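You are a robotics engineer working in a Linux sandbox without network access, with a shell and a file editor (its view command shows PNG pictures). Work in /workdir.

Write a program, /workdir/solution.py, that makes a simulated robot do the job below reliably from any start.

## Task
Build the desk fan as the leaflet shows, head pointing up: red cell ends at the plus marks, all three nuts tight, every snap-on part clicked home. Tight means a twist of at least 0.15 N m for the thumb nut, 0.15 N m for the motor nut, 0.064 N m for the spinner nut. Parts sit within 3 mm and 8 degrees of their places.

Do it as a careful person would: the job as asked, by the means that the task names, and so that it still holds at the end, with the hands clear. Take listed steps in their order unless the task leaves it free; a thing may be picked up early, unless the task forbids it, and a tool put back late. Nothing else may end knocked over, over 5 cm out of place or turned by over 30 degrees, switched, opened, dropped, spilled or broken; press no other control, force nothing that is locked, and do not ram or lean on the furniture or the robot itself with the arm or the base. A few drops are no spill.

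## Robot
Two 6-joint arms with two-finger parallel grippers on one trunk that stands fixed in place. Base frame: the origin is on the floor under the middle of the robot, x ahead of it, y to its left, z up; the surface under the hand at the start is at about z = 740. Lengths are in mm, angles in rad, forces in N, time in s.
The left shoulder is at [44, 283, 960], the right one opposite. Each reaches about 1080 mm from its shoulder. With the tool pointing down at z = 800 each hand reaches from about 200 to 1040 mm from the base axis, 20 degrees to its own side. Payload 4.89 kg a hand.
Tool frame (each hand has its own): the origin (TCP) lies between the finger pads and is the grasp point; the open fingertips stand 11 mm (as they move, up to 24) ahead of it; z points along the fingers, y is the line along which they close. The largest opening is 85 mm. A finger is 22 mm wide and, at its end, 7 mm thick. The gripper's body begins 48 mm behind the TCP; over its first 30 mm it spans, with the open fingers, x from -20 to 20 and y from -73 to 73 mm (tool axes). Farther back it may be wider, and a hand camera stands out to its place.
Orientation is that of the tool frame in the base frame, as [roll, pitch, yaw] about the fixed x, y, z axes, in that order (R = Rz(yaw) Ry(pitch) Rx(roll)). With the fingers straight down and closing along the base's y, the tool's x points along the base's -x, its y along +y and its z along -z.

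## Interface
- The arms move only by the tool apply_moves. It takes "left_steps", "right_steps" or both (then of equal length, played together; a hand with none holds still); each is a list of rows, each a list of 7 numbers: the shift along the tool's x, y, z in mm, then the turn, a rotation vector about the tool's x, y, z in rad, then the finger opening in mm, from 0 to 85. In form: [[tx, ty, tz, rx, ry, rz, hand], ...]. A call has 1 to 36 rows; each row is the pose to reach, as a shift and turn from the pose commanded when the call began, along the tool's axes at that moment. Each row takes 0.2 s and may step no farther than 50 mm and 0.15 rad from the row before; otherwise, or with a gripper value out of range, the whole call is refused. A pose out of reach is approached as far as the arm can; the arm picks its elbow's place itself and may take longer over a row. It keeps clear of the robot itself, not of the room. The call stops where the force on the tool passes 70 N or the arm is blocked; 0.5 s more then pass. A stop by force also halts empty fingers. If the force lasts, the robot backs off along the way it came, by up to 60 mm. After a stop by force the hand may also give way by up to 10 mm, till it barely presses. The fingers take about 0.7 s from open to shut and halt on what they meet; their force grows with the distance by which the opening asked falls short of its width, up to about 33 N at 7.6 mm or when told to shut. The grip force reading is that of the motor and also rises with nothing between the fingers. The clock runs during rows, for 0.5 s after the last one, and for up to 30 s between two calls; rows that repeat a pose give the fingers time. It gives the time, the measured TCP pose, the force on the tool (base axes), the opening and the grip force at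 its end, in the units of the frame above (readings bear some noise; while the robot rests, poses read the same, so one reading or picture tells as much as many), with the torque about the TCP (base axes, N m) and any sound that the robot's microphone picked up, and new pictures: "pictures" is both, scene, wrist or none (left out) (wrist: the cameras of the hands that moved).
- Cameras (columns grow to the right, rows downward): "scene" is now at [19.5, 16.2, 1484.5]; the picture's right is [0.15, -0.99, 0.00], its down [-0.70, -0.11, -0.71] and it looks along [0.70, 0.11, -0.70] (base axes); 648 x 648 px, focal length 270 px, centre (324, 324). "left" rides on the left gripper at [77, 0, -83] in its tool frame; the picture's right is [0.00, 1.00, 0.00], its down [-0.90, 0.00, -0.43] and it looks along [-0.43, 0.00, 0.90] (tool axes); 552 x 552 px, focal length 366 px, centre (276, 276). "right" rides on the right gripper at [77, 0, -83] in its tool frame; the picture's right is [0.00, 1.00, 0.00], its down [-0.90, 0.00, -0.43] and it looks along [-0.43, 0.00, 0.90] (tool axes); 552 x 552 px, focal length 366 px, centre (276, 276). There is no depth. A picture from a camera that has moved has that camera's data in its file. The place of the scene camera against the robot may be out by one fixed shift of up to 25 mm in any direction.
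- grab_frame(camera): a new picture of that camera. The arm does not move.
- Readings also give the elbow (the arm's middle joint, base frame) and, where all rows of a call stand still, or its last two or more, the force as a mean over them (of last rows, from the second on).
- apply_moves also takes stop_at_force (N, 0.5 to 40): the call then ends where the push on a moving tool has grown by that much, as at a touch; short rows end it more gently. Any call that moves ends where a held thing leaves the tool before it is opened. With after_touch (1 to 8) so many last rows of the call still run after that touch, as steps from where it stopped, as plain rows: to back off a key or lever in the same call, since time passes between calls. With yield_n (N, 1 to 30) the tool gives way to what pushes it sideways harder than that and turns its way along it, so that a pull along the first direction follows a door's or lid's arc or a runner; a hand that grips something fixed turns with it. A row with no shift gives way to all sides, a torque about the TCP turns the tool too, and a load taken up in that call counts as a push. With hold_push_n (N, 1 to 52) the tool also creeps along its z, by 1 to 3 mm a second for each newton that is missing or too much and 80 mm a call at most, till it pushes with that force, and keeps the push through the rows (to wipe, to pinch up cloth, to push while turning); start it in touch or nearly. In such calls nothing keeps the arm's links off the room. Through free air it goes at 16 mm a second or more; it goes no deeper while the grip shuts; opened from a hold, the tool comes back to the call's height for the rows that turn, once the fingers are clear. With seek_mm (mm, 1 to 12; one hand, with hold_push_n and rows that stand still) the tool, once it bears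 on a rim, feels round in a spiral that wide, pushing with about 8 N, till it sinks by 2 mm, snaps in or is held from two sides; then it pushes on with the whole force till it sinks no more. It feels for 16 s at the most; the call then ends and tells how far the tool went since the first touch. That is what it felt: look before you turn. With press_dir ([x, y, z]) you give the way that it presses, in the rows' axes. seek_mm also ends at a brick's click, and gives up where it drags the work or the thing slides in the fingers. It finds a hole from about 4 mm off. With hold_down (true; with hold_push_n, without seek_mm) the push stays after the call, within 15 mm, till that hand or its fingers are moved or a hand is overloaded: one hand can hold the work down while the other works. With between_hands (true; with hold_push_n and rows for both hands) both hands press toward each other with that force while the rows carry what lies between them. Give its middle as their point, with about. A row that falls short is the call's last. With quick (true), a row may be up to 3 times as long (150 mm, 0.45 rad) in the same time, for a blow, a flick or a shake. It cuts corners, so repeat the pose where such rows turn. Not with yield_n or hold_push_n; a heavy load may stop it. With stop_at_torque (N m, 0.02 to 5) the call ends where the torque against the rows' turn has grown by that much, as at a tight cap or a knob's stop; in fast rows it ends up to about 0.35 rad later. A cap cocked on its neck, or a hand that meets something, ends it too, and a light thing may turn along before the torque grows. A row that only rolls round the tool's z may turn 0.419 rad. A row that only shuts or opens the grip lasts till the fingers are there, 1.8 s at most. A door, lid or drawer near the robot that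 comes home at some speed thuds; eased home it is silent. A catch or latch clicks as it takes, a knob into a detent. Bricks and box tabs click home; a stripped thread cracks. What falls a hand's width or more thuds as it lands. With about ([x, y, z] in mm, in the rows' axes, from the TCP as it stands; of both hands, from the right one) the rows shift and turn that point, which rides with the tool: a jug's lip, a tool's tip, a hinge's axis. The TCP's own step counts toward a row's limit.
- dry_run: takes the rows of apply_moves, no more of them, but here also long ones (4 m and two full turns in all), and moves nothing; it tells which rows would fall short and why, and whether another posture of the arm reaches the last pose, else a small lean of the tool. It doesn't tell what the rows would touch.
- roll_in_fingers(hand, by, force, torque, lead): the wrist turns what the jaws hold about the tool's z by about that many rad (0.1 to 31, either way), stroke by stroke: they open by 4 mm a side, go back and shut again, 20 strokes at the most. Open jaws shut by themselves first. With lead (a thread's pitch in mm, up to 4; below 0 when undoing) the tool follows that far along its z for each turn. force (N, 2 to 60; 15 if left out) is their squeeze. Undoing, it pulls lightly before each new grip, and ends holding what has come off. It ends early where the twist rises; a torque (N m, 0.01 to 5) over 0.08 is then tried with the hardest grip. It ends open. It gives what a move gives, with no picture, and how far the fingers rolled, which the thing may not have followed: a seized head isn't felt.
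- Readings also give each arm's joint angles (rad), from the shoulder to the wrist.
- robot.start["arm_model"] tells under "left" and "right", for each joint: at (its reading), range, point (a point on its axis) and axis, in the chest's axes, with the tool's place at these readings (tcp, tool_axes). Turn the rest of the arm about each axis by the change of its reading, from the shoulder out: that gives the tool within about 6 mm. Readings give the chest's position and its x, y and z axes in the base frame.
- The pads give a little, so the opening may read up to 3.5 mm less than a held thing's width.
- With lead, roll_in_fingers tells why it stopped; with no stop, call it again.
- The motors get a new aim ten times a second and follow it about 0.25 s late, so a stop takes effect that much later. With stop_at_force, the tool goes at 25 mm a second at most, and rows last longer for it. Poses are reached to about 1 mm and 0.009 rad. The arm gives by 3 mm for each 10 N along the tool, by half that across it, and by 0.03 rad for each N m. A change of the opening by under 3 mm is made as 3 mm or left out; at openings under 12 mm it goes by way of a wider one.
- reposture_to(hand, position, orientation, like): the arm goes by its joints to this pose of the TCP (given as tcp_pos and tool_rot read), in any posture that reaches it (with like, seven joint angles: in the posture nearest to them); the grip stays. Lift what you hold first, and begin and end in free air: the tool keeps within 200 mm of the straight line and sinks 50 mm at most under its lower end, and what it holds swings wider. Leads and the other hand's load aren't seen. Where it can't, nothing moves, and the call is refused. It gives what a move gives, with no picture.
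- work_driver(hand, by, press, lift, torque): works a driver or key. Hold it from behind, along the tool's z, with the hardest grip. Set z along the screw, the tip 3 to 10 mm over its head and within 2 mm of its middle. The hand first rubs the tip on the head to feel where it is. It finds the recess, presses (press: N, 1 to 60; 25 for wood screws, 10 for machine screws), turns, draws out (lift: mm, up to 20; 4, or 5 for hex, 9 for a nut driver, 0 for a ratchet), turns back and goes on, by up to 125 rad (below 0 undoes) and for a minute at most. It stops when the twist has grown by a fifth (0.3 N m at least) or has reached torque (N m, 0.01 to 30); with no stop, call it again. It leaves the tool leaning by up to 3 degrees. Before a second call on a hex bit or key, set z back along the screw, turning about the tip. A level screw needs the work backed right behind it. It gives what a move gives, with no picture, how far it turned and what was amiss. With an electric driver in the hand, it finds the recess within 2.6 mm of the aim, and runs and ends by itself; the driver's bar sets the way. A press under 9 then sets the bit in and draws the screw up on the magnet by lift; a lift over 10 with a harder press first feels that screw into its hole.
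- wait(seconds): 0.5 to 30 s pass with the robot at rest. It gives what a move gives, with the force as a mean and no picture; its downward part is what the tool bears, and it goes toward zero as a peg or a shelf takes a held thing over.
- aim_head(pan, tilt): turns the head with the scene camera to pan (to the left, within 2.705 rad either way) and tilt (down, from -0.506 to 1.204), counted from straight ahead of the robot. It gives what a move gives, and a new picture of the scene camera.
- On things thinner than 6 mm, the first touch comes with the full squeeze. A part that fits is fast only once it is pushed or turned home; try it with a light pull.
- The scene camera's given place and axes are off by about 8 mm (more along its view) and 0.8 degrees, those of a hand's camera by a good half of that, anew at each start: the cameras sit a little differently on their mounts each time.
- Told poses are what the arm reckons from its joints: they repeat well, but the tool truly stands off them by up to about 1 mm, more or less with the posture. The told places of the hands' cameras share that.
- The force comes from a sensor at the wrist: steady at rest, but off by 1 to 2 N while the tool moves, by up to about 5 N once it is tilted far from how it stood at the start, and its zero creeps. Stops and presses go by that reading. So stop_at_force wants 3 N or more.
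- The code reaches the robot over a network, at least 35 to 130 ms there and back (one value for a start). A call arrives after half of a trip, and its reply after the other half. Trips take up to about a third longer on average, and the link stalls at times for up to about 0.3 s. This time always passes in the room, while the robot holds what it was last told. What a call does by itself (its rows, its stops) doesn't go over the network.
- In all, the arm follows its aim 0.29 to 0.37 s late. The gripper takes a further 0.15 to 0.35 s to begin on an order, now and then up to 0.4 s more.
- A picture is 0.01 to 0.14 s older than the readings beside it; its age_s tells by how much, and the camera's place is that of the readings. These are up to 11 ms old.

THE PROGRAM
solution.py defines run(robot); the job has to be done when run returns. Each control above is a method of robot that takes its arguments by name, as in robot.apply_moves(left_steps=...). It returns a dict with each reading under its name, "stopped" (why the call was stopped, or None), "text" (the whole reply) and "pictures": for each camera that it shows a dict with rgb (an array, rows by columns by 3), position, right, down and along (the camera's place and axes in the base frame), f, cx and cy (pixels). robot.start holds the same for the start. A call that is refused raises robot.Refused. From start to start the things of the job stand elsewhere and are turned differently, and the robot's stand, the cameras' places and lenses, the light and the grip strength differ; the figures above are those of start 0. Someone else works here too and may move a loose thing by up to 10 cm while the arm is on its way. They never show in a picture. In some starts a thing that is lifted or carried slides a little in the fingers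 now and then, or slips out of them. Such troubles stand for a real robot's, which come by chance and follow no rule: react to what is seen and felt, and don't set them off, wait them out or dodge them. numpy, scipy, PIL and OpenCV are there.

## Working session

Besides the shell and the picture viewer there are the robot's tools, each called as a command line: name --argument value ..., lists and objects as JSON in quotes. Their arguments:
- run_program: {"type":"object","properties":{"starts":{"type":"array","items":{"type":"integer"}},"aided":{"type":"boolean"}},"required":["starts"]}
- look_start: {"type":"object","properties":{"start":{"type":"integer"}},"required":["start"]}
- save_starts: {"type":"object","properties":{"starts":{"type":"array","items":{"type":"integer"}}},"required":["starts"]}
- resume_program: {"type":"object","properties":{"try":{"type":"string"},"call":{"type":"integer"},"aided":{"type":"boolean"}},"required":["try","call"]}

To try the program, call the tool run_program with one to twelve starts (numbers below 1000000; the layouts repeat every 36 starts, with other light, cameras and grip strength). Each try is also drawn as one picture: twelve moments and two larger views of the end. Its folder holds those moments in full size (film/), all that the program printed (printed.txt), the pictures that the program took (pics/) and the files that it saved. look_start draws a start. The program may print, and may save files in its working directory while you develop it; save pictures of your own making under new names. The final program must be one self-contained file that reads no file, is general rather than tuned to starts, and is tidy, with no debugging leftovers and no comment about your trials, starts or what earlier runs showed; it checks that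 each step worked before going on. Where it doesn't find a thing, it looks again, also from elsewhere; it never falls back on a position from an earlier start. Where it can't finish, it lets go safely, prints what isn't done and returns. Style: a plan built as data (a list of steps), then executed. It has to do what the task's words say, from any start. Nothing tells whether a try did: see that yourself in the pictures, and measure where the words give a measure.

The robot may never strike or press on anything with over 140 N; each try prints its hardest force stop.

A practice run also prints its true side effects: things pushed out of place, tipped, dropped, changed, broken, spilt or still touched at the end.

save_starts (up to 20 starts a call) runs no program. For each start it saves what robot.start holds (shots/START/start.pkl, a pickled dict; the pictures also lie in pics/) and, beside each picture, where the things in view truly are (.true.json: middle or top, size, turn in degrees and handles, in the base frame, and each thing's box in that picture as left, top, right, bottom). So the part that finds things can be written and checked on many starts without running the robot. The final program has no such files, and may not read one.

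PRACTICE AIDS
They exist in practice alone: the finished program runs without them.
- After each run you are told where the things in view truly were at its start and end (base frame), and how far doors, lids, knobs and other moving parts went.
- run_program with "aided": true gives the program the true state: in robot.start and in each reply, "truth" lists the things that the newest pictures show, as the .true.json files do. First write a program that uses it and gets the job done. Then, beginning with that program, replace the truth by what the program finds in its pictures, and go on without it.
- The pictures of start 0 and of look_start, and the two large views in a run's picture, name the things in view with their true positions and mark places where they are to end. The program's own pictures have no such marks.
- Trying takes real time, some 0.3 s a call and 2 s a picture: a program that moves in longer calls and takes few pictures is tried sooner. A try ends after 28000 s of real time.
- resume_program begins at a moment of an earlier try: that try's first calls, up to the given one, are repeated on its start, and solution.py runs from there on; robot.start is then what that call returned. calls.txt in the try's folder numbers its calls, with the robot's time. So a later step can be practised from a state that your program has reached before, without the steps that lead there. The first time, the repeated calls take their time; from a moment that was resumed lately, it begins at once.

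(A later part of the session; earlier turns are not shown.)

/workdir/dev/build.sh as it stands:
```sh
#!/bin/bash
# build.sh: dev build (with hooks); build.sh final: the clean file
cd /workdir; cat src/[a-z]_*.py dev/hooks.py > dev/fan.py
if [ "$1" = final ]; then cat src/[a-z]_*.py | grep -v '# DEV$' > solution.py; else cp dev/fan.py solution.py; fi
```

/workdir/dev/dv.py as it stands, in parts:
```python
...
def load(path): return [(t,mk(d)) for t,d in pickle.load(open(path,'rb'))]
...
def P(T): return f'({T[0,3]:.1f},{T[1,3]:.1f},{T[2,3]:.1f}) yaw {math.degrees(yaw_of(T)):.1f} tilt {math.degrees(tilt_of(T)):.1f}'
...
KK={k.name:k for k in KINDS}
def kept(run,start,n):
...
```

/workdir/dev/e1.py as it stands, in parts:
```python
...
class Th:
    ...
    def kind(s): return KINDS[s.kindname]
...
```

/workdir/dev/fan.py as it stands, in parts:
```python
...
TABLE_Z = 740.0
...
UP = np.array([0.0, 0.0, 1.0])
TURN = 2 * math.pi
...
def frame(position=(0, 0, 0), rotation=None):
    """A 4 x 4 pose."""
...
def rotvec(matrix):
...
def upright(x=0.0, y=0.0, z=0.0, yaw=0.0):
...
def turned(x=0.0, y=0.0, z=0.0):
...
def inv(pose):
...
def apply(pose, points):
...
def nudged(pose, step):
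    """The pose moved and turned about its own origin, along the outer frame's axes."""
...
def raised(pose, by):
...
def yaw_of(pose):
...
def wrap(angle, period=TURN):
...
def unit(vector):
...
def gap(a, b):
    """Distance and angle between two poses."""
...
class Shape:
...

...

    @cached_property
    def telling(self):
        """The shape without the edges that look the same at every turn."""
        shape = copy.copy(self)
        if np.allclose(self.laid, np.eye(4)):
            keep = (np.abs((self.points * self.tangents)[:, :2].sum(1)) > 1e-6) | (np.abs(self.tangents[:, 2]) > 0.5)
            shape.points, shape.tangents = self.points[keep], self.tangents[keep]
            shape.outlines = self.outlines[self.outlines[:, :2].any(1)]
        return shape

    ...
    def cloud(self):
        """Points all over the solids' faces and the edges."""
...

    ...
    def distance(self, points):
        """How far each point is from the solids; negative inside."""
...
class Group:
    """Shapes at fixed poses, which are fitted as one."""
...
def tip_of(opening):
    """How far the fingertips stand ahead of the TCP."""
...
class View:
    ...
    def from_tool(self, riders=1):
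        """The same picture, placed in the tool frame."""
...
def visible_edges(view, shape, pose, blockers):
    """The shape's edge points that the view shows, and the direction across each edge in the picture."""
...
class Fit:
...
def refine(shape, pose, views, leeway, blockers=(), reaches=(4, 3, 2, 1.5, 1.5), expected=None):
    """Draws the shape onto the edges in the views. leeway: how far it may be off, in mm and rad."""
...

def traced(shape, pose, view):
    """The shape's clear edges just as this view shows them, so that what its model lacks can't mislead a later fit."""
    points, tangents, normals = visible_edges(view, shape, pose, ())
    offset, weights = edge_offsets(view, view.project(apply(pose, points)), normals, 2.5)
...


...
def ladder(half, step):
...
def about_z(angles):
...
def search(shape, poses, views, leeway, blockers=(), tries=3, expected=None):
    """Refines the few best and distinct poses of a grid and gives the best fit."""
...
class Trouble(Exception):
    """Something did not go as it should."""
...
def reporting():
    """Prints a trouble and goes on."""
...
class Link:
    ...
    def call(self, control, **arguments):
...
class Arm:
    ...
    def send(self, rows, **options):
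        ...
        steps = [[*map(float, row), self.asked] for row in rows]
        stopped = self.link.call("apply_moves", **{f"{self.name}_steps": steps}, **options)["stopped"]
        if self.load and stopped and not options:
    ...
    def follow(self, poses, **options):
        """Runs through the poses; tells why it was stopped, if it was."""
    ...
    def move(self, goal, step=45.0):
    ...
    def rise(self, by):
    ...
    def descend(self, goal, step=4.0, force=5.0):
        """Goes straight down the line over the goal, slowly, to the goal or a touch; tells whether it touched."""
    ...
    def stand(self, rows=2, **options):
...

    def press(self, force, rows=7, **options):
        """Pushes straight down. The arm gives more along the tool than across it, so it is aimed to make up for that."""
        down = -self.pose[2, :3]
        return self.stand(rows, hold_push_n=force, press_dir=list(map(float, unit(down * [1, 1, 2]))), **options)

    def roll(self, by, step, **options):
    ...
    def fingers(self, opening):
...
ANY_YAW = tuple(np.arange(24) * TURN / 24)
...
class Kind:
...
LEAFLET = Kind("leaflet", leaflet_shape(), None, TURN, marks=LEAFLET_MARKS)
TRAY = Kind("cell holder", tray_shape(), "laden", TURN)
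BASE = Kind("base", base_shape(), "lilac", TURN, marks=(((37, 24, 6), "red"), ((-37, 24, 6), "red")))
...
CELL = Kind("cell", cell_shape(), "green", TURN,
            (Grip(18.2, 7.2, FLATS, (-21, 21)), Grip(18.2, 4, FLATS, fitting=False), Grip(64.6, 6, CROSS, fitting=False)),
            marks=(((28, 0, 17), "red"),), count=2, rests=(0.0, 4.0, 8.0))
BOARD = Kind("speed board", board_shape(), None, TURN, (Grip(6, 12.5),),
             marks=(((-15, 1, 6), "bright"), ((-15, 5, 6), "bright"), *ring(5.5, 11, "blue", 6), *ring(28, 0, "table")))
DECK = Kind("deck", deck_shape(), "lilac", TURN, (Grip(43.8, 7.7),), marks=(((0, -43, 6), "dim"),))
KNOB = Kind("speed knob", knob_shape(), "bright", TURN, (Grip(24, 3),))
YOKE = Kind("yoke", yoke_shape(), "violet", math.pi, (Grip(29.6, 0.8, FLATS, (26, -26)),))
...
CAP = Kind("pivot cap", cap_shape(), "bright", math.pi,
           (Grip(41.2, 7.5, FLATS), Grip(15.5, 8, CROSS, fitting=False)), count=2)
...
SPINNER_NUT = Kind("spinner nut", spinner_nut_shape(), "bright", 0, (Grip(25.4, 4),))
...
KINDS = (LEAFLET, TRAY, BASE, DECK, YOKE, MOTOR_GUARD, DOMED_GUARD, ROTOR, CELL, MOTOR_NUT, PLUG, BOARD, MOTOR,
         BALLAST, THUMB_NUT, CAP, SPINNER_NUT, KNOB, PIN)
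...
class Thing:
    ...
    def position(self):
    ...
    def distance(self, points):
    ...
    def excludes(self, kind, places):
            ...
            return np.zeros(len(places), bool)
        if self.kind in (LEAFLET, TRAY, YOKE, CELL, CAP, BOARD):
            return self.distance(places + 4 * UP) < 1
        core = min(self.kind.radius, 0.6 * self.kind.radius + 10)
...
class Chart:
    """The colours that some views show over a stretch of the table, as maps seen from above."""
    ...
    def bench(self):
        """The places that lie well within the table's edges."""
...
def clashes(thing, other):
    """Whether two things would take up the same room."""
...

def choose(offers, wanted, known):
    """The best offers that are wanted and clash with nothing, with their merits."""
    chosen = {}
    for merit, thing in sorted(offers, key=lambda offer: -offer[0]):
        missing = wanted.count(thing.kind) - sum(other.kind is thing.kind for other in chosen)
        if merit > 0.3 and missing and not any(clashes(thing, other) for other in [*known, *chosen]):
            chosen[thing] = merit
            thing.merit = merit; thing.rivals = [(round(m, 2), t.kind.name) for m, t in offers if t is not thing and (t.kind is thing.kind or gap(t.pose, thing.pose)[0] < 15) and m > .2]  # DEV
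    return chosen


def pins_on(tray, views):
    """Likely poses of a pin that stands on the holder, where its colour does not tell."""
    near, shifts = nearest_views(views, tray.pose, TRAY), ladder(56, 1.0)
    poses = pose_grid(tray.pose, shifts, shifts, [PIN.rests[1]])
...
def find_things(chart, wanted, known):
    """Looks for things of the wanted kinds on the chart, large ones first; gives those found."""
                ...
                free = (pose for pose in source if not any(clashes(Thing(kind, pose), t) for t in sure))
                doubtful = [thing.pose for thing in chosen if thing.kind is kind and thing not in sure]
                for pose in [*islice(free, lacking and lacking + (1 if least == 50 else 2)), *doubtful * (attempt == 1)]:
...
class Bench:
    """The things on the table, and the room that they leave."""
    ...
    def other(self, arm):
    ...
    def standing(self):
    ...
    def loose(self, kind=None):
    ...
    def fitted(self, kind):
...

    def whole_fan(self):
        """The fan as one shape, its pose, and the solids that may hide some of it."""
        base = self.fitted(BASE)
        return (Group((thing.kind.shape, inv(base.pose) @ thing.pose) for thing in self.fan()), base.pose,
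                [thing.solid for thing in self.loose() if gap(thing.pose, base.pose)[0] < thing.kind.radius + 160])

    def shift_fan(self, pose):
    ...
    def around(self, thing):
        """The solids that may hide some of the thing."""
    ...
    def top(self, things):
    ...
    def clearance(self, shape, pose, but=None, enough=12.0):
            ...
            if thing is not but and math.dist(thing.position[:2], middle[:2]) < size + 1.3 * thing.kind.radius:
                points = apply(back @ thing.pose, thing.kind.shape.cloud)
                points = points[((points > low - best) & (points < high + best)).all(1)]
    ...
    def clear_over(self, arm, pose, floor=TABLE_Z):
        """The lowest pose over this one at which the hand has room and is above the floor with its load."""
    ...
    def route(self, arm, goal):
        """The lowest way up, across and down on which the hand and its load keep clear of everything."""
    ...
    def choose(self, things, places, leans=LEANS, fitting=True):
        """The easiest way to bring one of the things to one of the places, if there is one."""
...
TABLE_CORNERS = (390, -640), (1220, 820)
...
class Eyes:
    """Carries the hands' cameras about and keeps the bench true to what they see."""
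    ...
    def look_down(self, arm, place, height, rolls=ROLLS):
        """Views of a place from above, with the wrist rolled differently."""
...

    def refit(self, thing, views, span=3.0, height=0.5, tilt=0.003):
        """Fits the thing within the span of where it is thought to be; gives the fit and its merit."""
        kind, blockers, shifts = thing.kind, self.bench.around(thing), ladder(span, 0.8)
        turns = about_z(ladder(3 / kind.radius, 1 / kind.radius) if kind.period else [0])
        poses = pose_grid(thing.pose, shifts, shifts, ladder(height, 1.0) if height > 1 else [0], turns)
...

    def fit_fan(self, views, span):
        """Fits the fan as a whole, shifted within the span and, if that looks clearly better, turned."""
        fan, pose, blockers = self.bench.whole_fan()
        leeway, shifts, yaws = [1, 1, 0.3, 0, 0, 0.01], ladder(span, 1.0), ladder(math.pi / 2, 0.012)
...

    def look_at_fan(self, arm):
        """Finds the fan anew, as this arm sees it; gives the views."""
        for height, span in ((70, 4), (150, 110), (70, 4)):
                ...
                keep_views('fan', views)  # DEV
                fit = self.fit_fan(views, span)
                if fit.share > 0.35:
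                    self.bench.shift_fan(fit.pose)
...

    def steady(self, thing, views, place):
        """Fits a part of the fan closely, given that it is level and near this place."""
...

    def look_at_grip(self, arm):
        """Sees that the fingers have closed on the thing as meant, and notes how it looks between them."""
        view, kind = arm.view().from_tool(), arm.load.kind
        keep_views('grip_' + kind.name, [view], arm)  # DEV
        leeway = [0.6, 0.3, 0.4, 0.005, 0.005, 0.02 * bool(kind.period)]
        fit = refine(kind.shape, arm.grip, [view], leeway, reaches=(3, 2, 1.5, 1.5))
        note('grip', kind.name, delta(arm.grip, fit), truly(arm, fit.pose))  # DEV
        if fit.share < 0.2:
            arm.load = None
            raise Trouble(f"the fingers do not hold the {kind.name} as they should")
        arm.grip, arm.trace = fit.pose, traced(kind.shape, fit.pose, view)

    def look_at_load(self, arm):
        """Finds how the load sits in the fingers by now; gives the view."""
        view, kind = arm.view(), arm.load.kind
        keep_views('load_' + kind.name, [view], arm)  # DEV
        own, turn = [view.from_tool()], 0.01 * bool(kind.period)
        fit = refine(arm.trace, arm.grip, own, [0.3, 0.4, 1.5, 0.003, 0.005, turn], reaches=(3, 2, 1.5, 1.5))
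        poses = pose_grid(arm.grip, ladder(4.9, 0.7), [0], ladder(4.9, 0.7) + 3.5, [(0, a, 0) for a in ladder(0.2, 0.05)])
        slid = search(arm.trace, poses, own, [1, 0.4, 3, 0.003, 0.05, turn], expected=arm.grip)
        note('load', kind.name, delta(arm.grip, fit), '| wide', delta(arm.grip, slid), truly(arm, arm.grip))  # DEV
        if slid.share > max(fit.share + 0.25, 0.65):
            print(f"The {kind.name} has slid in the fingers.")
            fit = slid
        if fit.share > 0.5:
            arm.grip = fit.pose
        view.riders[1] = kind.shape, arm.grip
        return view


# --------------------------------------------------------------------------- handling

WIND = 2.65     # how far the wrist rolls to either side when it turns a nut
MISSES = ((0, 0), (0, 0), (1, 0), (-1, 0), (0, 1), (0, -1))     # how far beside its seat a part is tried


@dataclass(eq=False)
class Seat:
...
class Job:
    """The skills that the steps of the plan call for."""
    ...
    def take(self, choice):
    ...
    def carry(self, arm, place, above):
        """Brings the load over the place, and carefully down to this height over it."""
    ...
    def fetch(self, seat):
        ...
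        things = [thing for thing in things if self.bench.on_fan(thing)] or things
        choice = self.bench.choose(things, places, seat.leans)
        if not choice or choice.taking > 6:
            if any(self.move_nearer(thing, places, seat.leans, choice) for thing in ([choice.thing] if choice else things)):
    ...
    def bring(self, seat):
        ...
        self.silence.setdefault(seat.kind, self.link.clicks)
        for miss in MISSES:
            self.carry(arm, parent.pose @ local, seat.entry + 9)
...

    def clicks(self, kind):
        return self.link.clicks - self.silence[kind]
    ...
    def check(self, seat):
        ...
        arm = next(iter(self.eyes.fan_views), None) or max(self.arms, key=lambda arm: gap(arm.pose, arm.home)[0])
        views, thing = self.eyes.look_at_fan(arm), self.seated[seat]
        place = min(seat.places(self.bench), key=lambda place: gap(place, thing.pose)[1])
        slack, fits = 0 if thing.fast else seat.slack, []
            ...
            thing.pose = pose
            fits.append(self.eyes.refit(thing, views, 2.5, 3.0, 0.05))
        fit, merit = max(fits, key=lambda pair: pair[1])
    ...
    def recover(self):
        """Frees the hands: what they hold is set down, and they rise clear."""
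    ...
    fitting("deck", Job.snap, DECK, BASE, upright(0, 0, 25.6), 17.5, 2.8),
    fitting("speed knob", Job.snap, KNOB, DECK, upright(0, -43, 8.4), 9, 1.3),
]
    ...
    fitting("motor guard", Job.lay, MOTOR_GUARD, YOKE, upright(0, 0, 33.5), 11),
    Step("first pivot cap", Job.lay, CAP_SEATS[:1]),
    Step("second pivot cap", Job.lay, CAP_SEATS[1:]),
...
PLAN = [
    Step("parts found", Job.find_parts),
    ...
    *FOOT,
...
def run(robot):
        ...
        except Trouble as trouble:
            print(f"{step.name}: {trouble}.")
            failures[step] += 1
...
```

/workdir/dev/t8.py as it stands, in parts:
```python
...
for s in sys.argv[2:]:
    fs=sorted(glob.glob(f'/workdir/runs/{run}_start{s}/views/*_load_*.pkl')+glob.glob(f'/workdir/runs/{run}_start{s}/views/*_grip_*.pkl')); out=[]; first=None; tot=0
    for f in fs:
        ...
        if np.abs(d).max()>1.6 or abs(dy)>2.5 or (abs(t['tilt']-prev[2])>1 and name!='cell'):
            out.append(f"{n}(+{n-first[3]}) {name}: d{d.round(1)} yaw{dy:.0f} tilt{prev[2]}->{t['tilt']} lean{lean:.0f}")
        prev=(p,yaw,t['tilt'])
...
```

View /workdir/view/a.png

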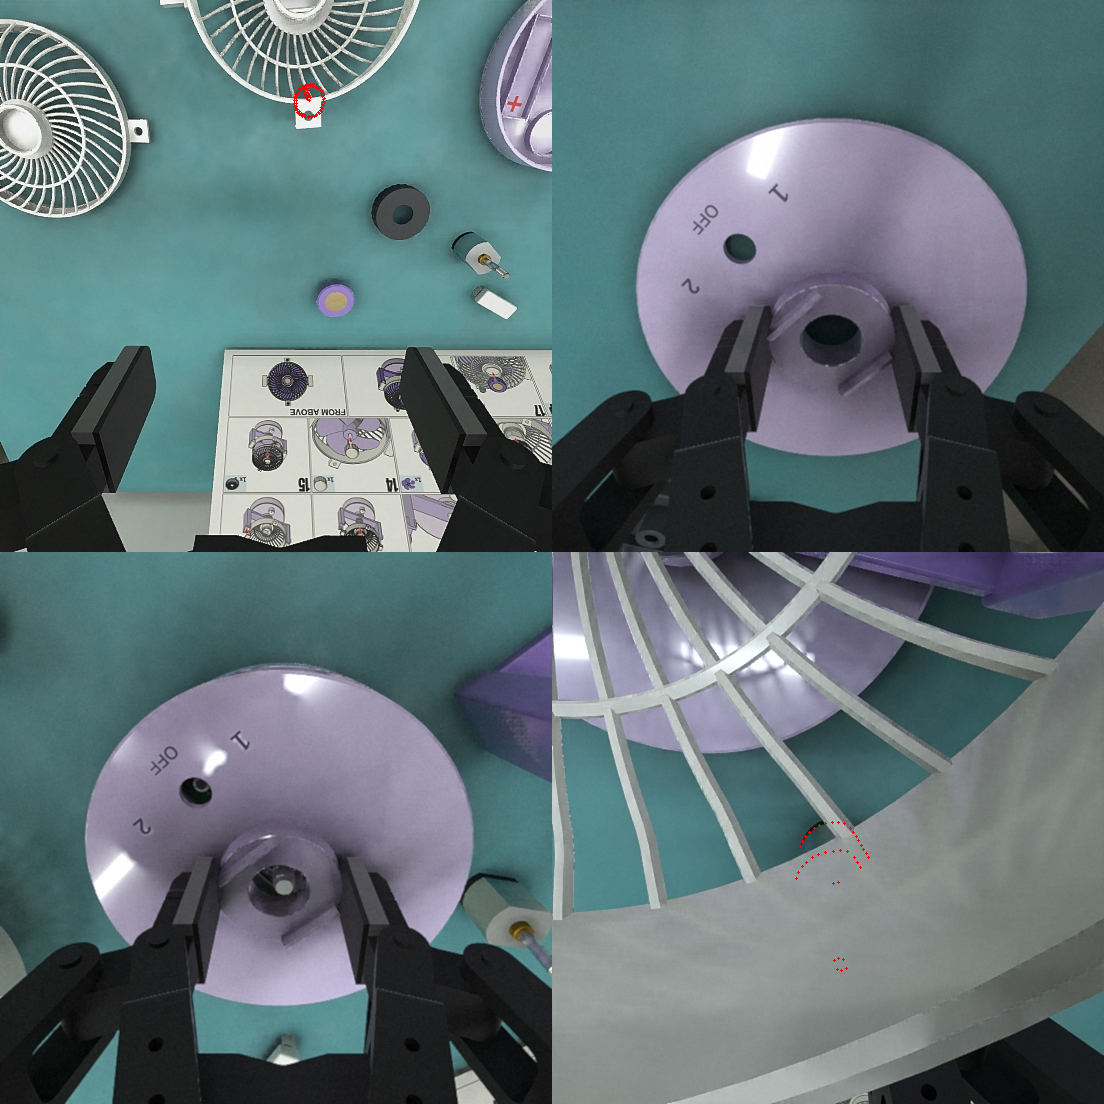

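```bash
cd /workdir
cat > dev/tmp.py <<'E'
from dv import *
import json
for f in glob.glob('/workdir/shots/17/**/*.true.json',recursive=True):
    d=json.load(open(f)); L=d if isinstance(d,list) else d.get('things',d)
    print(f[-25:],[(t['name'],t.get('centre')) for t in L if 'nut' in t['name'] or 'knob' in t['name']])
for s in (17,1,8,9,10,11,12,13,14,15,16,18):
    V,T=kept('014',s,int(sorted(glob.glob(f'/workdir/runs/014_start{s}/views/*survey*'))[0].split('/')[-1][:4]))
    F=find_things(Chart(V,*TABLE_CORNERS),[k for k in KINDS for _ in range(k.count)],[])
    print(s,len(F),[(t.kind.name,P(t.pose)[:20],round(t.merit,2),t.rivals[:3]) for t in F if t.kind is not LEAFLET and (t.merit<.55 or (s==17 and t.kind in (KNOB,SPINNER_NUT)))], 'knob/spinner',[(round(t.merit,2),t.rivals[:2]) for t in F if t.kind in (KNOB,SPINNER_NUT)],flush=True)
E
cd dev && python3 tmp.py
```

```text
/pics/000_scene.true.json [('speed knob', [1089.0, 332.0, 747.0]), ('thumb nut', [619.0, 49.0, 748.0]), ('motor nut', [870.0, 4.0, 749.0])]
/pics/000_right.true.json [('speed knob', [1089.0, 332.0, 747.0]), ('thumb nut', [619.0, 49.0, 748.0]), ('motor nut', [870.0, 4.0, 749.0])]
7/pics/000_left.true.json [('speed knob', [1089.0, 332.0, 747.0]), ('thumb nut', [619.0, 49.0, 748.0]), ('motor nut', [870.0, 4.0, 749.0])]
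17 22 [('spinner nut', '(1088.9,331.2,739.8)', np.float64(0.87), [(np.float64(0.38), 'ballast'), (np.float64(0.26), 'pivot cap'), (np.float64(0.8), 'spinner nut')]), ('speed knob', '(777.6,-84.2,739.9) ', np.float64(0.56), [(np.float64(0.26), 'speed knob'), (np.float64(0.43), 'speed knob'), (np.float64(0.34), 'speed knob')])] knob/spinner [(np.float64(0.87), [(np.float64(0.38), 'ballast'), (np.float64(0.26), 'pivot cap')]), (np.float64(0.56), [(np.float64(0.26), 'speed knob'), (np.float64(0.43), 'speed knob')])]
1 22 [] knob/spinner [(np.float64(0.77), [(np.float64(0.56), 'spinner nut'), (np.float64(0.3), 'speed knob')]), (np.float64(0.76), [(np.float64(0.21), 'pivot cap'), (np.float64(0.3), 'spinner nut')])]
8 22 [] knob/spinner [(np.float64(0.91), [(np.float64(0.23), 'spinner nut'), (np.float64(0.59), 'spinner nut')]), (np.float64(0.76), [(np.float64(0.59), 'spinner nut'), (np.float64(0.42), 'speed knob')])]
9 22 [] knob/spinner [(np.float64(0.91), [(np.float64(0.28), 'spinner nut'), (np.float64(0.69), 'spinner nut')]), (np.float64(0.82), [(np.float64(0.22), 'ballast'), (np.float64(0.69), 'spinner nut')])]
10 22 [] knob/spinner [(np.float64(0.87), [(np.float64(0.28), 'spinner nut'), (np.float64(0.58), 'spinner nut')]), (np.float64(0.78), [(np.float64(0.58), 'spinner nut'), (np.float64(0.25), 'speed knob')])]
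11 22 [('yoke', '(736.4,276.1,740.4) ', np.float64(0.43), [(np.float64(0.23), 'yoke'), (np.float64(0.37), 'yoke')]), ('ballast', '(560.2,117.8,739.8) ', np.float64(0.5), [(np.float64(0.5), 'ballast'), (np.float64(0.39), 'ballast'), (np.float64(0.25), 'ballast')])] knob/spinner [(np.float64(0.81), [(np.float64(0.29), 'spinner nut'), (np.float64(0.52), 'spinner nut')]), (np.float64(0.72), [(np.float64(0.52), 'spinner nut'), (np.float64(0.4), 'speed knob')])]
12 22 [] knob/spinner [(np.float64(0.87), [(np.float64(0.28), 'spinner nut'), (np.float64(0.39), 'spinner nut')]), (np.float64(0.83), [(np.float64(0.43), 'speed knob'), (np.float64(0.29), 'speed knob')])]
13 22 [] knob/spinner [(np.float64(0.88), [(np.float64(0.3), 'spinner nut'), (np.float64(0.68), 'spinner nut')]), (np.float64(0.76), [(np.float64(0.68), 'spinner nut'), (np.float64(0.44), 'speed knob')])]
14 22 [] knob/spinner [(np.float64(0.87), [(np.float64(0.2), 'ballast'), (np.float64(0.55), 'spinner nut')]), (np.float64(0.74), [(np.float64(0.55), 'spinner nut'), (np.float64(0.38), 'speed knob')])]
15 22 [('cell', '(702.1,639.6,739.2) ', np.float64(0.52), [(np.float64(0.71), 'cell'), (np.float64(0.22), 'cell'), (np.float64(0.27), 'cell')])] knob/spinner [(np.float64(0.87), [(np.float64(0.25), 'spinner nut'), (np.float64(0.66), 'spinner nut')]), (np.float64(0.74), [(np.float64(0.66), 'spinner nut'), (np.float64(0.4), 'speed knob')])]
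16 22 [] knob/spinner [(np.float64(0.88), [(np.float64(0.3), 'spinner nut'), (np.float64(0.56), 'spinner nut')]), (np.float64(0.71), [(np.float64(0.56), 'spinner nut'), (np.float64(0.39), 'speed knob')])]
18 22 [] knob/spinner [(np.float64(0.82), [(np.float64(0.56), 'spinner nut'), (np.float64(0.44), 'speed knob')]), (np.float64(0.68), [(np.float64(0.26), 'spinner nut'), (np.float64(0.56), 'spinner nut')])]
```

```bash
cd /workdir && cat > dev/tmp.py <<'E'
from dv import *
for run,ss in (('014',(1,8,9,10,11,12,13,14,15,16,17,18)),('013',(0,2,4,5,6,7))):
  for s in ss:
    st=pickle.load(open(sorted(glob.glob(f'/workdir/runs/{run}_start{s}/states/*.pkl'))[1],'rb')); T=[Thing(KK[k],*r) for k,*r in st['things']]
    b=[t for t in T if t.kind is BASE][0]
    d=sorted((np.hypot(*apply(inv(b.pose)@t.pose,t.kind.shape.cloud)[:,:2].T).min().round(),t.kind.name) for t in T if t is not b)[:3]
    far=sorted(((min(math.dist(t.position[:2],(60,y)) for y in (420,-420))),t.kind.name) for t in T if t.kind not in (LEAFLET,TRAY))[-2:]
    print(s,[(int(a),k) for a,k in d],[(int(a),k) for a,k in far])
E
cd dev && python3 tmp.py
```

```text
1 [(115, 'motor guard'), (122, 'thumb nut'), (130, 'pivot cap')] [(820, 'rotor'), (821, 'hub plug')]
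8 [(110, 'motor guard'), (111, 'motor'), (111, 'yoke')] [(912, 'domed guard'), (930, 'hub plug')]
9 [(100, 'yoke'), (105, 'motor guard'), (111, 'ballast')] [(968, 'pivot cap'), (978, 'speed board')]
10 [(100, 'pivot cap'), (116, 'yoke'), (126, 'ballast')] [(964, 'pivot cap'), (994, 'domed guard')]
11 [(100, 'yoke'), (113, 'motor'), (125, 'ballast')] [(854, 'pivot cap'), (874, 'pivot cap')]
12 [(95, 'yoke'), (103, 'motor'), (116, 'motor guard')] [(980, 'speed knob'), (1000, 'pivot cap')]
13 [(101, 'yoke'), (129, 'hub plug'), (136, 'motor guard')] [(913, 'pivot cap'), (980, 'pivot cap')]
14 [(99, 'thumb nut'), (112, 'yoke'), (135, 'deck')] [(908, 'speed board'), (946, 'motor')]
15 [(129, 'yoke'), (134, 'deck'), (134, 'motor')] [(955, 'hub plug'), (956, 'rotor')]
16 [(95, 'motor'), (116, 'yoke'), (120, 'motor guard')] [(809, 'speed board'), (820, 'pivot cap')]
17 [(121, 'pivot cap'), (130, 'deck'), (132, 'ballast')] [(973, 'hub plug'), (1032, 'spinner nut')]
18 [(109, 'thumb nut'), (118, 'motor guard'), (134, 'deck')] [(970, 'pivot cap'), (1011, 'motor')]
0 [(110, 'motor guard'), (119, 'pivot cap'), (124, 'motor')] [(926, 'speed board'), (944, 'hub plug')]
2 [(103, 'motor guard'), (133, 'thumb nut'), (143, 'deck')] [(908, 'speed board'), (931, 'pivot cap')]
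4 [(105, 'ballast'), (106, 'deck'), (110, 'thumb nut')] [(770, 'motor nut'), (847, 'pivot cap')]
5 [(105, 'yoke'), (115, 'speed knob'), (120, 'motor guard')] [(910, 'speed board'), (953, 'pivot cap')]
6 [(114, 'motor guard'), (115, 'yoke'), (116, 'deck')] [(963, 'speed knob'), (978, 'motor nut')]
7 [(94, 'pivot cap'), (103, 'push pin'), (110, 'yoke')] [(828, 'speed knob'), (890, 'hub plug')]
```

```bash
cd /workdir && cp -r src /tmp/src_014 && python3 - <<'E'
import re
def sub(path, old, new, n=1):
    s=open(path).read(); assert s.count(old)>=1, (path, old[:60]); assert n!=1 or s.count(old)==1, (path, old[:60], s.count(old)); open(path,'w').write(s.replace(old,new))
# skirts
sub('src/a_geom.py','''    @cached_property
    def extent(self):''','''    @cached_property
    def draped(self):
        """The cloud with a skirt under all that juts out over the base, as no hand can come down there either."""
        rim = self.cloud[np.hypot(*self.cloud[:, :2].T) > 71]
        rim = rim[np.unique(np.rint(rim[:, :2] / 5), axis=0, return_index=True)[1]]
        return np.vstack([self.cloud] + [rim - drop * UP for drop in range(0, 130, 12)])

    @cached_property
    def extent(self):''')
sub('src/g_room.py','points = apply(back @ thing.pose, thing.kind.shape.cloud)','points = apply(back @ thing.pose, thing.kind.shape.draped if thing.fitted else thing.kind.shape.cloud)')
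sub('src/g_room.py','''    def whole_fan(self):
        """The fan as one shape, its pose, and the solids that may hide some of it."""
        base = self.fitted(BASE)
        return (Group((thing.kind.shape, inv(base.pose) @ thing.pose) for thing in self.fan()), base.pose,
                [thing.solid for thing in self.loose() if gap(thing.pose, base.pose)[0] < thing.kind.radius + 160])''','''    def whole_fan(self, but=None):
        """The fan as one shape, its pose, and the solids that may hide some of it."""
        base, parts = self.fitted(BASE), [thing for thing in self.fan() if thing is not but]
        others = [t for t in self.standing() if t not in parts and gap(t.pose, base.pose)[0] < t.kind.radius + 160]
        return Group((t.kind.shape, inv(base.pose) @ t.pose) for t in parts), base.pose, [t.solid for t in others]''')
sub('src/e_kinds.py','''        if self.kind in (LEAFLET, TRAY, YOKE, CELL, CAP, BOARD):
            return self.distance(places + 4 * UP) < 1''','''        if self.kind in (LEAFLET, TRAY, YOKE, CELL, CAP, BOARD):
            return np.minimum(self.distance(places + 4 * UP), self.distance(places + 11 * UP)) < 1''')
# joint assignment
sub('src/f_find.py','''def choose(offers, wanted, known):
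    """The best offers that are wanted and clash with nothing, with their merits."""
    chosen = {}
    for merit, thing in sorted(offers, key=lambda offer: -offer[0]):
        missing = wanted.count(thing.kind) - sum(other.kind is thing.kind for other in chosen)
        if merit > 0.3 and missing and not any(clashes(thing, other) for other in [*known, *chosen]):
            chosen[thing] = merit
            thing.merit = merit; thing.rivals = [(round(m, 2), t.kind.name) for m, t in offers if t is not thing and (t.kind is thing.kind or gap(t.pose, thing.pose)[0] < 15) and m > .2]  # DEV
    return chosen
''','''def choose(offers, wanted, known):
    """The best set of offers that are wanted and clash with nothing, with their merits."""
    offers = sorted((offer for offer in offers if offer[0] > 0.3 and not any(clashes(offer[1], t) for t in known)),
                    key=lambda offer: -offer[0])
    clash, sets = lru_cache(maxsize=None)(clashes), [{}]
    for first in offers:
        sets.append({})
        for merit, thing in [first] + offers:
            missing = wanted.count(thing.kind) - sum(other.kind is thing.kind for other in sets[-1])
            if missing and not any(thing is other or clash(thing, other) for other in sets[-1]):
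                sets[-1][thing] = merit
                thing.merit = merit; thing.rivals = [(round(m, 2), t.kind.name) for m, t in offers if t is not thing and (t.kind is thing.kind or gap(t.pose, thing.pose)[0] < 15) and m > .2]  # DEV
    return max(sets, key=lambda chosen: sum((merit - 0.3) ** 2 for merit in chosen.values()))
''')
sub('src/f_find.py','''                doubtful = [thing.pose for thing in chosen if thing.kind is kind and thing not in sure]''','''                doubtful = [thing.pose for thing in chosen if (thing.kind is kind and thing not in sure)
                            or {thing.kind, kind} == {KNOB, SPINNER_NUT}]''')
# arm
sub('src/d_arm.py','''    def press(self, force, rows=7, **options):
        """Pushes straight down. The arm gives more along the tool than across it, so it is aimed to make up for that."""
        down = -self.pose[2, :3]
        return self.stand(rows, hold_push_n=force, press_dir=list(map(float, unit(down * [1, 1, 2]))), **options)
''','''    def push(self, force):
        """Options for a push straight down, aimed to make up for the arm giving most along the tool."""
        return dict(hold_push_n=force, press_dir=list(map(float, unit(-self.pose[2, :3] * [1, 1, 2]))))

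    def press(self, force, rows=7):
        self.stand(rows, **self.push(force))

    def wiggle(self, force, radius):
        """Rubs the load round a small circle and twists it to and fro, pushing it down."""
        kind, load = self.load.kind, self.pose @ self.grip
        twist = min(radius / kind.radius, 0.06) * bool(kind.period)
        steps = [[radius * math.cos(a), radius * math.sin(a), 0, 0, 0, twist * math.sin(2.5 * a)]
                 for a in np.arange(12) * TURN / 11] + [[0] * 6] * 3
        self.follow([nudged(load, step) @ inv(self.grip) for step in steps], **self.push(force))
''')
# eyes
sub('src/h_job.py','''    def refit(self, thing, views, span=3.0, height=0.5, tilt=0.003):
        """Fits the thing within the span of where it is thought to be; gives the fit and its merit."""
        kind, blockers, shifts = thing.kind, self.bench.around(thing), ladder(span, 0.8)
        turns = about_z(ladder(3 / kind.radius, 1 / kind.radius) if kind.period else [0])''','''    def refit(self, thing, views, span=3.0, height=0.5, tilt=0.003, turn=0.0):
        """Fits the thing within the span of where it is thought to be; gives the fit and its merit."""
        kind, blockers, shifts = thing.kind, self.bench.around(thing), ladder(span, 0.8)
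        turns = about_z(ladder(max(3 / kind.radius, turn), 1 / kind.radius) if kind.period else [0])''')
sub('src/h_job.py','''    def fit_fan(self, views, span):
        """Fits the fan as a whole, shifted within the span and, if that looks clearly better, turned."""
        fan, pose, blockers = self.bench.whole_fan()''','''    def fit_fan(self, views, span, but=None):
        """Fits the fan as a whole, shifted within the span and, if that looks clearly better, turned."""
        fan, pose, blockers = self.bench.whole_fan(but)''')
sub('src/h_job.py','''    def look_at_fan(self, arm):
        """Finds the fan anew, as this arm sees it; gives the views."""''','''    def look_at_fan(self, arm, but=None):
        """Finds the fan anew, as this arm sees it, going by all its parts but one; gives the views."""''')
sub('src/h_job.py','fit = self.fit_fan(views, span)\n','fit = self.fit_fan(views, span, but)\n')
s=open('src/h_job.py').read()
a=s.index('    def look_at_grip(self, arm):'); b=s.index('# --------------------------------------------------------------------------- handling')
s=s[:a]+'''    def look_at_grip(self, arm):
        """Finds how the fingers have closed on the thing, and notes how it looks between them."""
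        view, kind = arm.view().from_tool(), arm.load.kind
        keep_views('grip_' + kind.name, [view], arm)  # DEV
        blockers = [(shape, inv(arm.pose) @ pose) for shape, pose in self.bench.around(arm.load)]
        leeway = [0.6, 0.3, 0.4, 0.005, 0.005, 0.02 * bool(kind.period)]
        fit, arm.trace = refine(kind.shape, arm.grip, [view], leeway, blockers, (3, 2, 1.5, 1.5)), kind.shape
        note('grip', kind.name, delta(arm.grip, fit), truly(arm, fit.pose))  # DEV
        if fit.share > 0.4 and fit.count > 0.7 * len(visible_edges(view, kind.shape, fit.pose, ())[0]):
            arm.grip, arm.trace = fit.pose, traced(kind.shape, fit.pose, view, blockers)

    def look_at_load(self, arm):
        """Finds how the load sits in the fingers by now; gives the view."""
        view, kind = arm.view(), arm.load.kind
        keep_views('load_' + kind.name, [view], arm)  # DEV
        fit, slid = held_fits(kind, arm.trace, arm.grip, view.from_tool(), -arm.pose[2, :3])
        note('load', kind.name, delta(arm.grip, fit), '| wide', delta(arm.grip, slid), truly(arm, arm.grip))  # DEV
        if slid.share > max(fit.share + 0.08, 0.5):
            print(f"The {kind.name} has slid in the fingers.")
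            fit = slid
        if fit.share > 0.5:
            arm.grip = fit.pose
        view.riders[1] = kind.shape, arm.grip
        return view


def held_fits(kind, shape, grip, view, down):
    """Fits a load as it was held, and as it may have slid down, turned or tipped between the fingers."""
    leeway, pads = [0.3, 0.4, 1.0, 0.003, 0.005, 0.01 * bool(kind.period)], frame((0, 0, tip_of(view.opening) - 4))
    turns = [a * down for a in ladder(0.14, 0.8 / kind.radius) if kind.period] + [(0, a, 0) for a in ladder(0.09, 0.03)]
    poses = np.array([frame(by * down) @ pads @ turned(*turn) @ inv(pads) @ grip
                      for by in np.arange(0, 6.1, 0.6) for turn in turns])
    return (refine(shape, grip, [view], leeway, reaches=(3, 2, 1.5, 1.5)),
            search(shape, poses, [view], leeway, expected=grip))


'''+s[b:]
a=s.index('        for miss in MISSES:'); b=s.index('    def clicks(self, kind):')
s=s[:a]+'''        for _ in range(2):
            self.carry(arm, parent.pose @ local, seat.entry + 9)
            self.eyes.glance_at_fan(self.eyes.look_at_load(arm))
            goal = parent.pose @ local @ inv(arm.grip)
            arm.move(raised(goal, seat.entry + 4))
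            arm.descend(raised(goal, -2), 1.0, 3.5)
            note('touch', (arm.pose - goal)[:3, 3], forces(arm))  # DEV
            for radius in (0, 0.8, 1.5, 2.3):
                if arm.pose[2, 3] - goal[2, 3] > seat.slack + 1.5:
                    arm.wiggle(5, radius) if radius else arm.press(5)
                    note('wiggle', radius, (arm.pose - goal)[:3, 3], forces(arm))  # DEV
            if arm.pose[2, 3] - goal[2, 3] < seat.slack + 1.8:
                return arm, goal
            print(f"The {seat.kind.name} does not go in yet.")
            arm.rise(seat.entry + 10)
        raise Trouble(f"the {seat.kind.name} does not go in")

'''+s[b:]
s=s.replace('MISSES = ((0, 0), (0, 0), (1, 0), (-1, 0), (0, 1), (0, -1))     # how far beside its seat a part is tried\n','')
s=s.replace('''    def steady(self, thing, views, place):''','''    def glance_at_fan(self, view):
        """Follows the fan by what one view shows of it past the load."""
        fan, pose, blockers = self.bench.whole_fan()
        fit = refine(fan, pose, [view], [0.4, 0.4, 0.2, 0, 0, 0.004], blockers)
        note('seat', self.bench.fitted(BASE), fit)  # DEV
        if fit.count > 60:
            if fit.share < 0.5:
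                fit = max(fit, self.fit_fan([view], 4), key=lambda f: f.share - 0.1 * (f is not fit))
            if fit.share < 0.25:
                raise Trouble("the fan is no longer where it was")
            if fit.share > 0.45:
                self.bench.shift_fan(fit.pose)

    def steady(self, thing, views, place):''')
s=s.replace('''        views, thing = self.eyes.look_at_fan(arm), self.seated[seat]
''','''        thing = self.seated[seat]
        views = self.eyes.look_at_fan(arm, thing)
''')
s=s.replace('fits.append(self.eyes.refit(thing, views, 2.5, 3.0, 0.05))','fits.append(self.eyes.refit(thing, views, 2.5, 3.0, 0.05, 0.1))')
s=s.replace('''        choice = self.bench.choose(things, places, seat.leans)
        if not choice or choice.taking > 6:''','''        choice = self.bench.choose(things, places, seat.leans)
        if not choice or choice.taking > 6:''')
open('src/h_job.py','w').write(s)
sub('src/c_fit.py','def traced(shape, pose, view):','def traced(shape, pose, view, blockers):')
sub('src/c_fit.py','points, tangents, normals = visible_edges(view, shape, pose, ())','points, tangents, normals = visible_edges(view, shape, pose, blockers)')
sub('src/i_plan.py','KNOB, DECK, upright(0, -43, 8.4), 9, 1.3','KNOB, BOARD, upright(0, 0, 21.8), 9, 1.3')
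E
dev/build.sh && cat > dev/t9.py <<'E'
# in-hand fits vs truth (grip view -> first load view)
from dv import *
import fan
run=sys.argv[1]; N=0
for s in sys.argv[2:]:
    fs=sorted(glob.glob(f'/workdir/runs/{run}_start{s}/views/*_load_*.pkl')+glob.glob(f'/workdir/runs/{run}_start{s}/views/*_grip_*.pkl')); first=None
    for f in fs:
        n=int(f.split('/')[-1][:4]); tag=f.split('/')[-1][5:9]; name=f.split(tag+'_')[1][:-4].replace('_',' '); k=KK[name]
        V,T=kept(run,s,n); v=V[0]; fan.DEVS['truth']=kept.extra[0]; pose,grip=kept.extra[1]
        t,c=fan.true_of(k,pose@grip); tp=t and (apply(inv(pose),t['centre']),wrap(math.radians(t['yaw'])-yaw_of(pose)))
        if tag=='grip':
            fit=refine(k.shape,grip,[v],[0.6, 0.3, 0.4, 0.005, 0.005, 0.02 * bool(k.period)],(),(3,2,1.5,1.5)); first=(fit.pose,traced(k.shape,fit.pose,v,()) if fit.share>.4 else k.shape,tp); continue
        if not first: continue
        g,tr,tp0=first; first=None; N+=1
        a,b=held_fits(k,tr,g,v.from_tool(),-pose[2,:3])
        d,dy=((tp[0]-tp0[0]).round(1),math.degrees(wrap(tp[1]-tp0[1]))) if tp and tp0 else (np.zeros(3),0)
        acc=b.share>max(a.share+.08,.5); r=b if acc else a if a.share>.5 else Fit(g,0,0,None); e=(r.pose-g)[:3,3]; ey=-math.degrees(rotvec(r.pose[:3,:3]@g[:3,:3].T)[2])
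        if acc or np.abs(d).max()>1.7 or abs(dy)>2.5 or a.share<.55: print(s,n,name,'ACC' if acc else '',f'{a.share:.2f} {b.share:.2f} est',e.round(1),f'{ey:.1f} tilt {math.degrees(rotvec(r.pose[:3,:3]@g[:3,:3].T)[1]):.1f}','| true',d if tp else '?',f'{dy:.0f}')
print(N)
E
cd dev && python3 t9.py 014 1 8 9 10 11 12 13 14 15 16 17 18 | sed 's/  */ /g'
```

```text
1 238 yoke ACC 0.85 0.94 est [-0.3 -0. 2.1] 0.2 tilt -1.7 | true [0.3 0.3 2. ] -0
1 427 pivot cap ACC 0.43 0.66 est [-0.7 0. 1.9] 0.3 tilt -3.3 | true [-0.1 0.3 1.2] 0
1 492 pivot cap ACC 0.71 0.90 est [ 1.2 0. -0.2] 0.1 tilt 4.9 | true [0.2 0.4 0.9] -0
8 147 speed board ACC 0.58 0.75 est [-0.6 0.1 -0.7] 0.2 tilt -1.7 | true [-0.7 -0.8 -1.1] 1
9 454 pivot cap ACC 0.69 0.82 est [0.9 0. 0.3] 0.4 tilt 3.3 | true [ 0.2 -0.4 0.9] -1
9 515 motor 0.54 0.56 est [0. 0.1 0.5] 0.1 tilt -0.0 | true [-0.2 -0.3 -0.1] -0
10 125 cell ACC 0.65 0.77 est [-0.5 0.1 0.8] 0.4 tilt -1.8 | true [-0.4 -0.4 1.6] 0
10 149 speed board ACC 0.68 0.80 est [0.2 0.1 0.7] 0.4 tilt -0.0 | true [-0.4 -0. 0.5] -0
10 421 pivot cap 0.45 0.38 est [0. 0. 0.] -0.0 tilt 0.0 | true [-0.5 -0.3 0.7] 0
10 506 motor ACC 0.53 0.96 est [-0. -0. 4.] -0.1 tilt 0.1 | true [0.2 0.4 4.2] -1
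11 209 deck ACC 0.38 0.78 est [ 0.3 -1.1 0.6] -4.9 tilt -0.0 | true [0.5 0.6 0.4] -5
11 252 speed knob ACC 0.88 0.97 est [-0.3 0.2 0.3] 3.3 tilt 0.3 | true [ 0.1 -0.1 -0. ] 2
11 531 pivot cap ACC 0.55 0.82 est [0.9 0. 0.2] 0.3 tilt 5.4 | true [-0. 0.3 1.9] -0
13 230 deck ACC 0.56 0.84 est [-0.6 0. -0.3] -0.2 tilt -0.1 | true [ 0.2 0. -0.4] 0
13 441 motor guard ACC 0.25 0.64 est [0.5 0.1 5.3] 0.3 tilt 1.3 | true [-0.1 0. 4.1] 1
13 472 pivot cap 0.31 0.39 est [0. 0. 0.] -0.0 tilt 0.0 | true [-0.7 0. 0.2] -131
13 550 pivot cap ACC 0.63 0.82 est [ 1.4 0. -0.3] -0.2 tilt 4.9 | true [-0.5 -0.3 1.1] 1
15 99 cell ACC 0.49 0.75 est [ 0.2 0.7 -1.2] -0.5 tilt -0.2 | true [-0. 0.1 -0.2] 0
15 716 push pin ACC 0.81 0.92 est [ 0.9 -0.3 -0. ] 0.0 tilt 3.5 | true ? 0
16 156 cell ACC 0.38 0.57 est [-0.4 0.7 2.6] -1.1 tilt 0.2 | true [-0.2 -0.9 0.3] 1
18 164 speed board ACC 0.54 0.82 est [-0.1 0.2 -0.2] -7.7 tilt -0.1 | true [ 0.9 -0.2 0.2] -5
18 727 spinner nut ACC 0.71 0.83 est [0. 0. 0.1] -0.0 tilt 3.5 | true [-0.5 0.3 -0.2] 0
18 862 push pin 0.94 0.89 est [-0.1 0.4 -0.3] 0.0 tilt 0.0 | true [ 19.5 414.8 148.7] 35
173
```

```bash
cd /workdir && python3 - <<'E'
p='src/h_job.py'; s=open(p).read()
old='''    turns = [a * down for a in ladder(0.14, 0.8 / kind.radius) if kind.period] + [(0, a, 0) for a in ladder(0.09, 0.03)]
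'''
new='''    turns = [a * down for a in ladder(0.14 * bool(kind.period), 0.8 / kind.radius)]
    turns += [(0, a, 0) for a in ladder(0.09, 0.015) if kind.radius > 30]
'''
assert old in s; open(p,'w').write(s.replace(old,new))
E
dev/build.sh; cd dev && python3 t9.py 014 1 9 10 11 13 15 18 | sed 's/  */ /g' | grep "cap\|pin\|spinner"; python3 - <<'E'
from dv import *
import time
for s in (17,1,8,11,15):
    t0=time.process_time(); V,T=kept('014',s,int(sorted(glob.glob(f'/workdir/runs/014_start{s}/views/*survey*'))[0].split('/')[-1][:4]))
    F=find_things(Chart(V,*TABLE_CORNERS),[k for k in KINDS for _ in range(k.count)],[])
    print(s,len(F),[(t.kind.name,P(t.pose)[:20],round(t.merit,2)) for t in F if t.kind is not LEAFLET and (t.merit<.55 or t.kind in (KNOB,SPINNER_NUT))],round(time.process_time()-t0),flush=True)
E
```

```text
1 427 pivot cap ACC 0.43 0.86 est [0.2 0. 1.8] 0.4 tilt -0.1 | true [-0.1 0.3 1.2] 0
10 421 pivot cap 0.45 0.42 est [0. 0. 0.] -0.0 tilt 0.0 | true [-0.5 -0.3 0.7] 0
11 531 pivot cap 0.55 0.55 est [-0.2 0. 0.1] 0.1 tilt 0.1 | true [-0. 0.3 1.9] -0
13 472 pivot cap 0.31 0.31 est [0. 0. 0.] -0.0 tilt 0.0 | true [-0.7 0. 0.2] -131
18 862 push pin 0.94 0.94 est [-0.1 0.4 -0.3] 0.0 tilt 0.0 | true [ 19.5 414.8 148.7] 35
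17 22 [('speed knob', '(1087.6,331.7,740.1)', np.float64(0.85)), ('spinner nut', '(652.0,-331.1,740.0)', np.float64(0.8))] 26
1 22 [('speed knob', '(840.4,534.5,740.6) ', np.float64(0.77)), ('spinner nut', '(572.6,-215.9,739.7)', np.float64(0.76))] 23
8 22 [('spinner nut', '(776.2,-195.8,739.7)', np.float64(0.91)), ('speed knob', '(878.4,387.7,741.2) ', np.float64(0.76))] 23
11 22 [('yoke', '(736.4,276.1,740.4) ', np.float64(0.43)), ('spinner nut', '(592.6,-277.7,739.5)', np.float64(0.81)), ('speed knob', '(811.0,194.0,740.7) ', np.float64(0.72)), ('ballast', '(560.2,117.8,739.8) ', np.float64(0.5))] 24
15 22 [('spinner nut', '(623.7,-203.3,739.8)', np.float64(0.87)), ('speed knob', '(960.5,321.1,739.4) ', np.float64(0.74)), ('cell', '(702.1,639.6,739.2) ', np.float64(0.52))] 22
```

```bash
cd /workdir && cat > dev/drop.py <<'E'


# ---- dev: drop every part once and keep the views
STAGE = {4: 'speed board', 5: 'deck', 18: 'speed knob', 17: 'yoke', 11: 'thumb nut', 6: 'motor guard', 1: 'first pivot cap', 7: 'motor', 19: 'rotor'}
def drop_at(arm, poses, cut):
    poses = (poses + poses[-1:] * 4)[:cut + 4]; first = max(0, len(poses) - 20)
    if first: arm.follow(poses[:first])
    back = inv(arm.pose); rows = []
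    for k, p in enumerate(poses[first:]):
        s = back @ p; rows.append([*map(float, s[:3, 3]), *map(float, rotvec(s)), float(min(85, arm.width + 16)) if first + k >= cut else 0.0])
    thing, arm.load, arm.asked = arm.load, None, float(min(85, arm.width + 16))
    arm.link.call('apply_moves', **{arm.name + '_steps': rows}); arm.link.call('wait', seconds=1.5)
    thing.pose, thing.lost = poses[min(cut + 1, len(poses) - 1)] @ arm.grip, True
    return thing
def run(robot):
    cv2.setNumThreads(1); robot = Logged(robot); job = Job(robot); bench, eyes = job.bench, job.eyes
    start = int(os.getcwd().split('start')[-1]); rng = np.random.default_rng(start); left, failures = list(PLAN), Counter()
    while left[0].name != STAGE.get(start, 'ballast') and failures[left[0]] < 3:
        step = left[0]; checkpoint(job, step)
        try: step.skill(job, *step.arguments); left.pop(0)
        except Trouble as trouble:
            print(f"{step.name}: {trouble}."); failures[step] += 1
            with reporting(): job.recover()
    job.link.call('aim_head', pan=2.6, tilt=0.0); checkpoint(job, left[0])
    seat = left[0].arguments[0]; todo = [t for t in bench.loose() if t.kind.grips]
    todo.sort(key=lambda t: -9 * (t.kind is seat.kind) + rng.random() + (t.kind.radius > 50))
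    for thing in todo:
        if DEVS['t'] > 1650: break
        try:
            if thing not in bench.things: continue
            own = thing.kind is seat.kind; base = bench.fitted(BASE)
            places = seat.places(bench) if own else [upright(*base.position[:2], bench.top(bench.fan()) + 2, y) for y in ANY_YAW[::3]]
            choice = bench.choose([thing], places, fitting=False)
            if not choice: log('no choice', thing.kind.name); continue
            arm = choice.arm; job.take(choice)
            poses = bench.route(arm, bench.clear_over(arm, choice.place @ inv(arm.grip), bench.top(bench.loose() + bench.fan()) + 10))
            cut = len(poses) if own else int(rng.integers(2, max(3, len(poses) - 2)))
            drop_at(arm, poses, cut); place = thing.position[:2].copy()
            views = eyes.look_down(arm, place, max(TABLE_Z + 210, bench.top(bench.fan()) + 90)); keep_views('drop_' + thing.kind.name, views)
            L = [t for t in DEVS['truth'] if t['name'] == TNAME.get(thing.kind.name, thing.kind.name) and not any(o.kind is thing.kind and o is not thing and math.dist(o.position[:2], t['centre'][:2]) < 14 for o in bench.things)]
            t = min(L, key=lambda t: math.dist(t['centre'][:2], place), default=None)
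            log('DROP', DEVS['n'], thing.kind.name, P(thing.pose), f'{cut}/{len(poses)}', t and (t['centre'], t['yaw'], t['tilt']), len(DEVS['truth']))
            if t and t['centre'][2] > 730:
                views = eyes.look_down(arm, t['centre'], t['centre'][2] + 100); keep_views('near_' + thing.kind.name, views)
            thing.pose, thing.lost = (upright(*t['centre'][:2], t['centre'][2] - thing.kind.height / 2, math.radians(t['yaw'])) if t else upright(*place, TABLE_Z)), False
            thing.kind = Kind('dropped ' + thing.kind.name, thing.kind.shape, thing.kind.colour, thing.kind.period, (), thing.kind.marks)
        except Trouble as trouble:
            print(f"drop {thing.kind.name}: {trouble}.")
            with reporting(): job.recover()
_ts = Eyes.take_stock; _mi = Bench.missing
def _missing(s):
    m = _mi(s)
    for t in s.things:
        if t.kind.name.startswith('dropped'): m = [k for i, k in enumerate(m) if i != next((j for j, q in enumerate(m) if q.name == t.kind.name[8:]), -1)]
    return m
Bench.missing = _missing
Eyes.take_stock = lambda s, views, things, corners: _ts(s, views, [t for t in things if not t.kind.name.startswith('dropped')], corners)
E
dev/build.sh && cd dev && python3 fake.py 1 7 2>&1 | tail -12 && cd .. && cat dev/fan.py dev/drop.py > solution.py && python3 -c "import solution"
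```

```text
    arm, local = self.fetch(seat)
                 ~~~~~~~~~~^^^^^^
  File "/workdir/dev/fan.py", line 1886, in fetch
    self.take(choice)
    ~~~~~~~~~^^^^^^^^
  File "/workdir/dev/fan.py", line 1818, in take
    self.eyes.look_at_grip(choice.arm)
    ~~~~~~~~~~~~~~~~~~~~~~^^^^^^^^^^^^
  File "/workdir/dev/fan.py", line 1724, in look_at_grip
    arm.grip, arm.trace = fit.pose, traced(kind.shape, fit.pose, view, blockers)
                                    ~~~~~~^^^^^^^^^^^^^^^^^^^^^^^^^^^^^^^^^^^^^^
TypeError: <lambda>() takes 3 positional arguments but 4 were given
```

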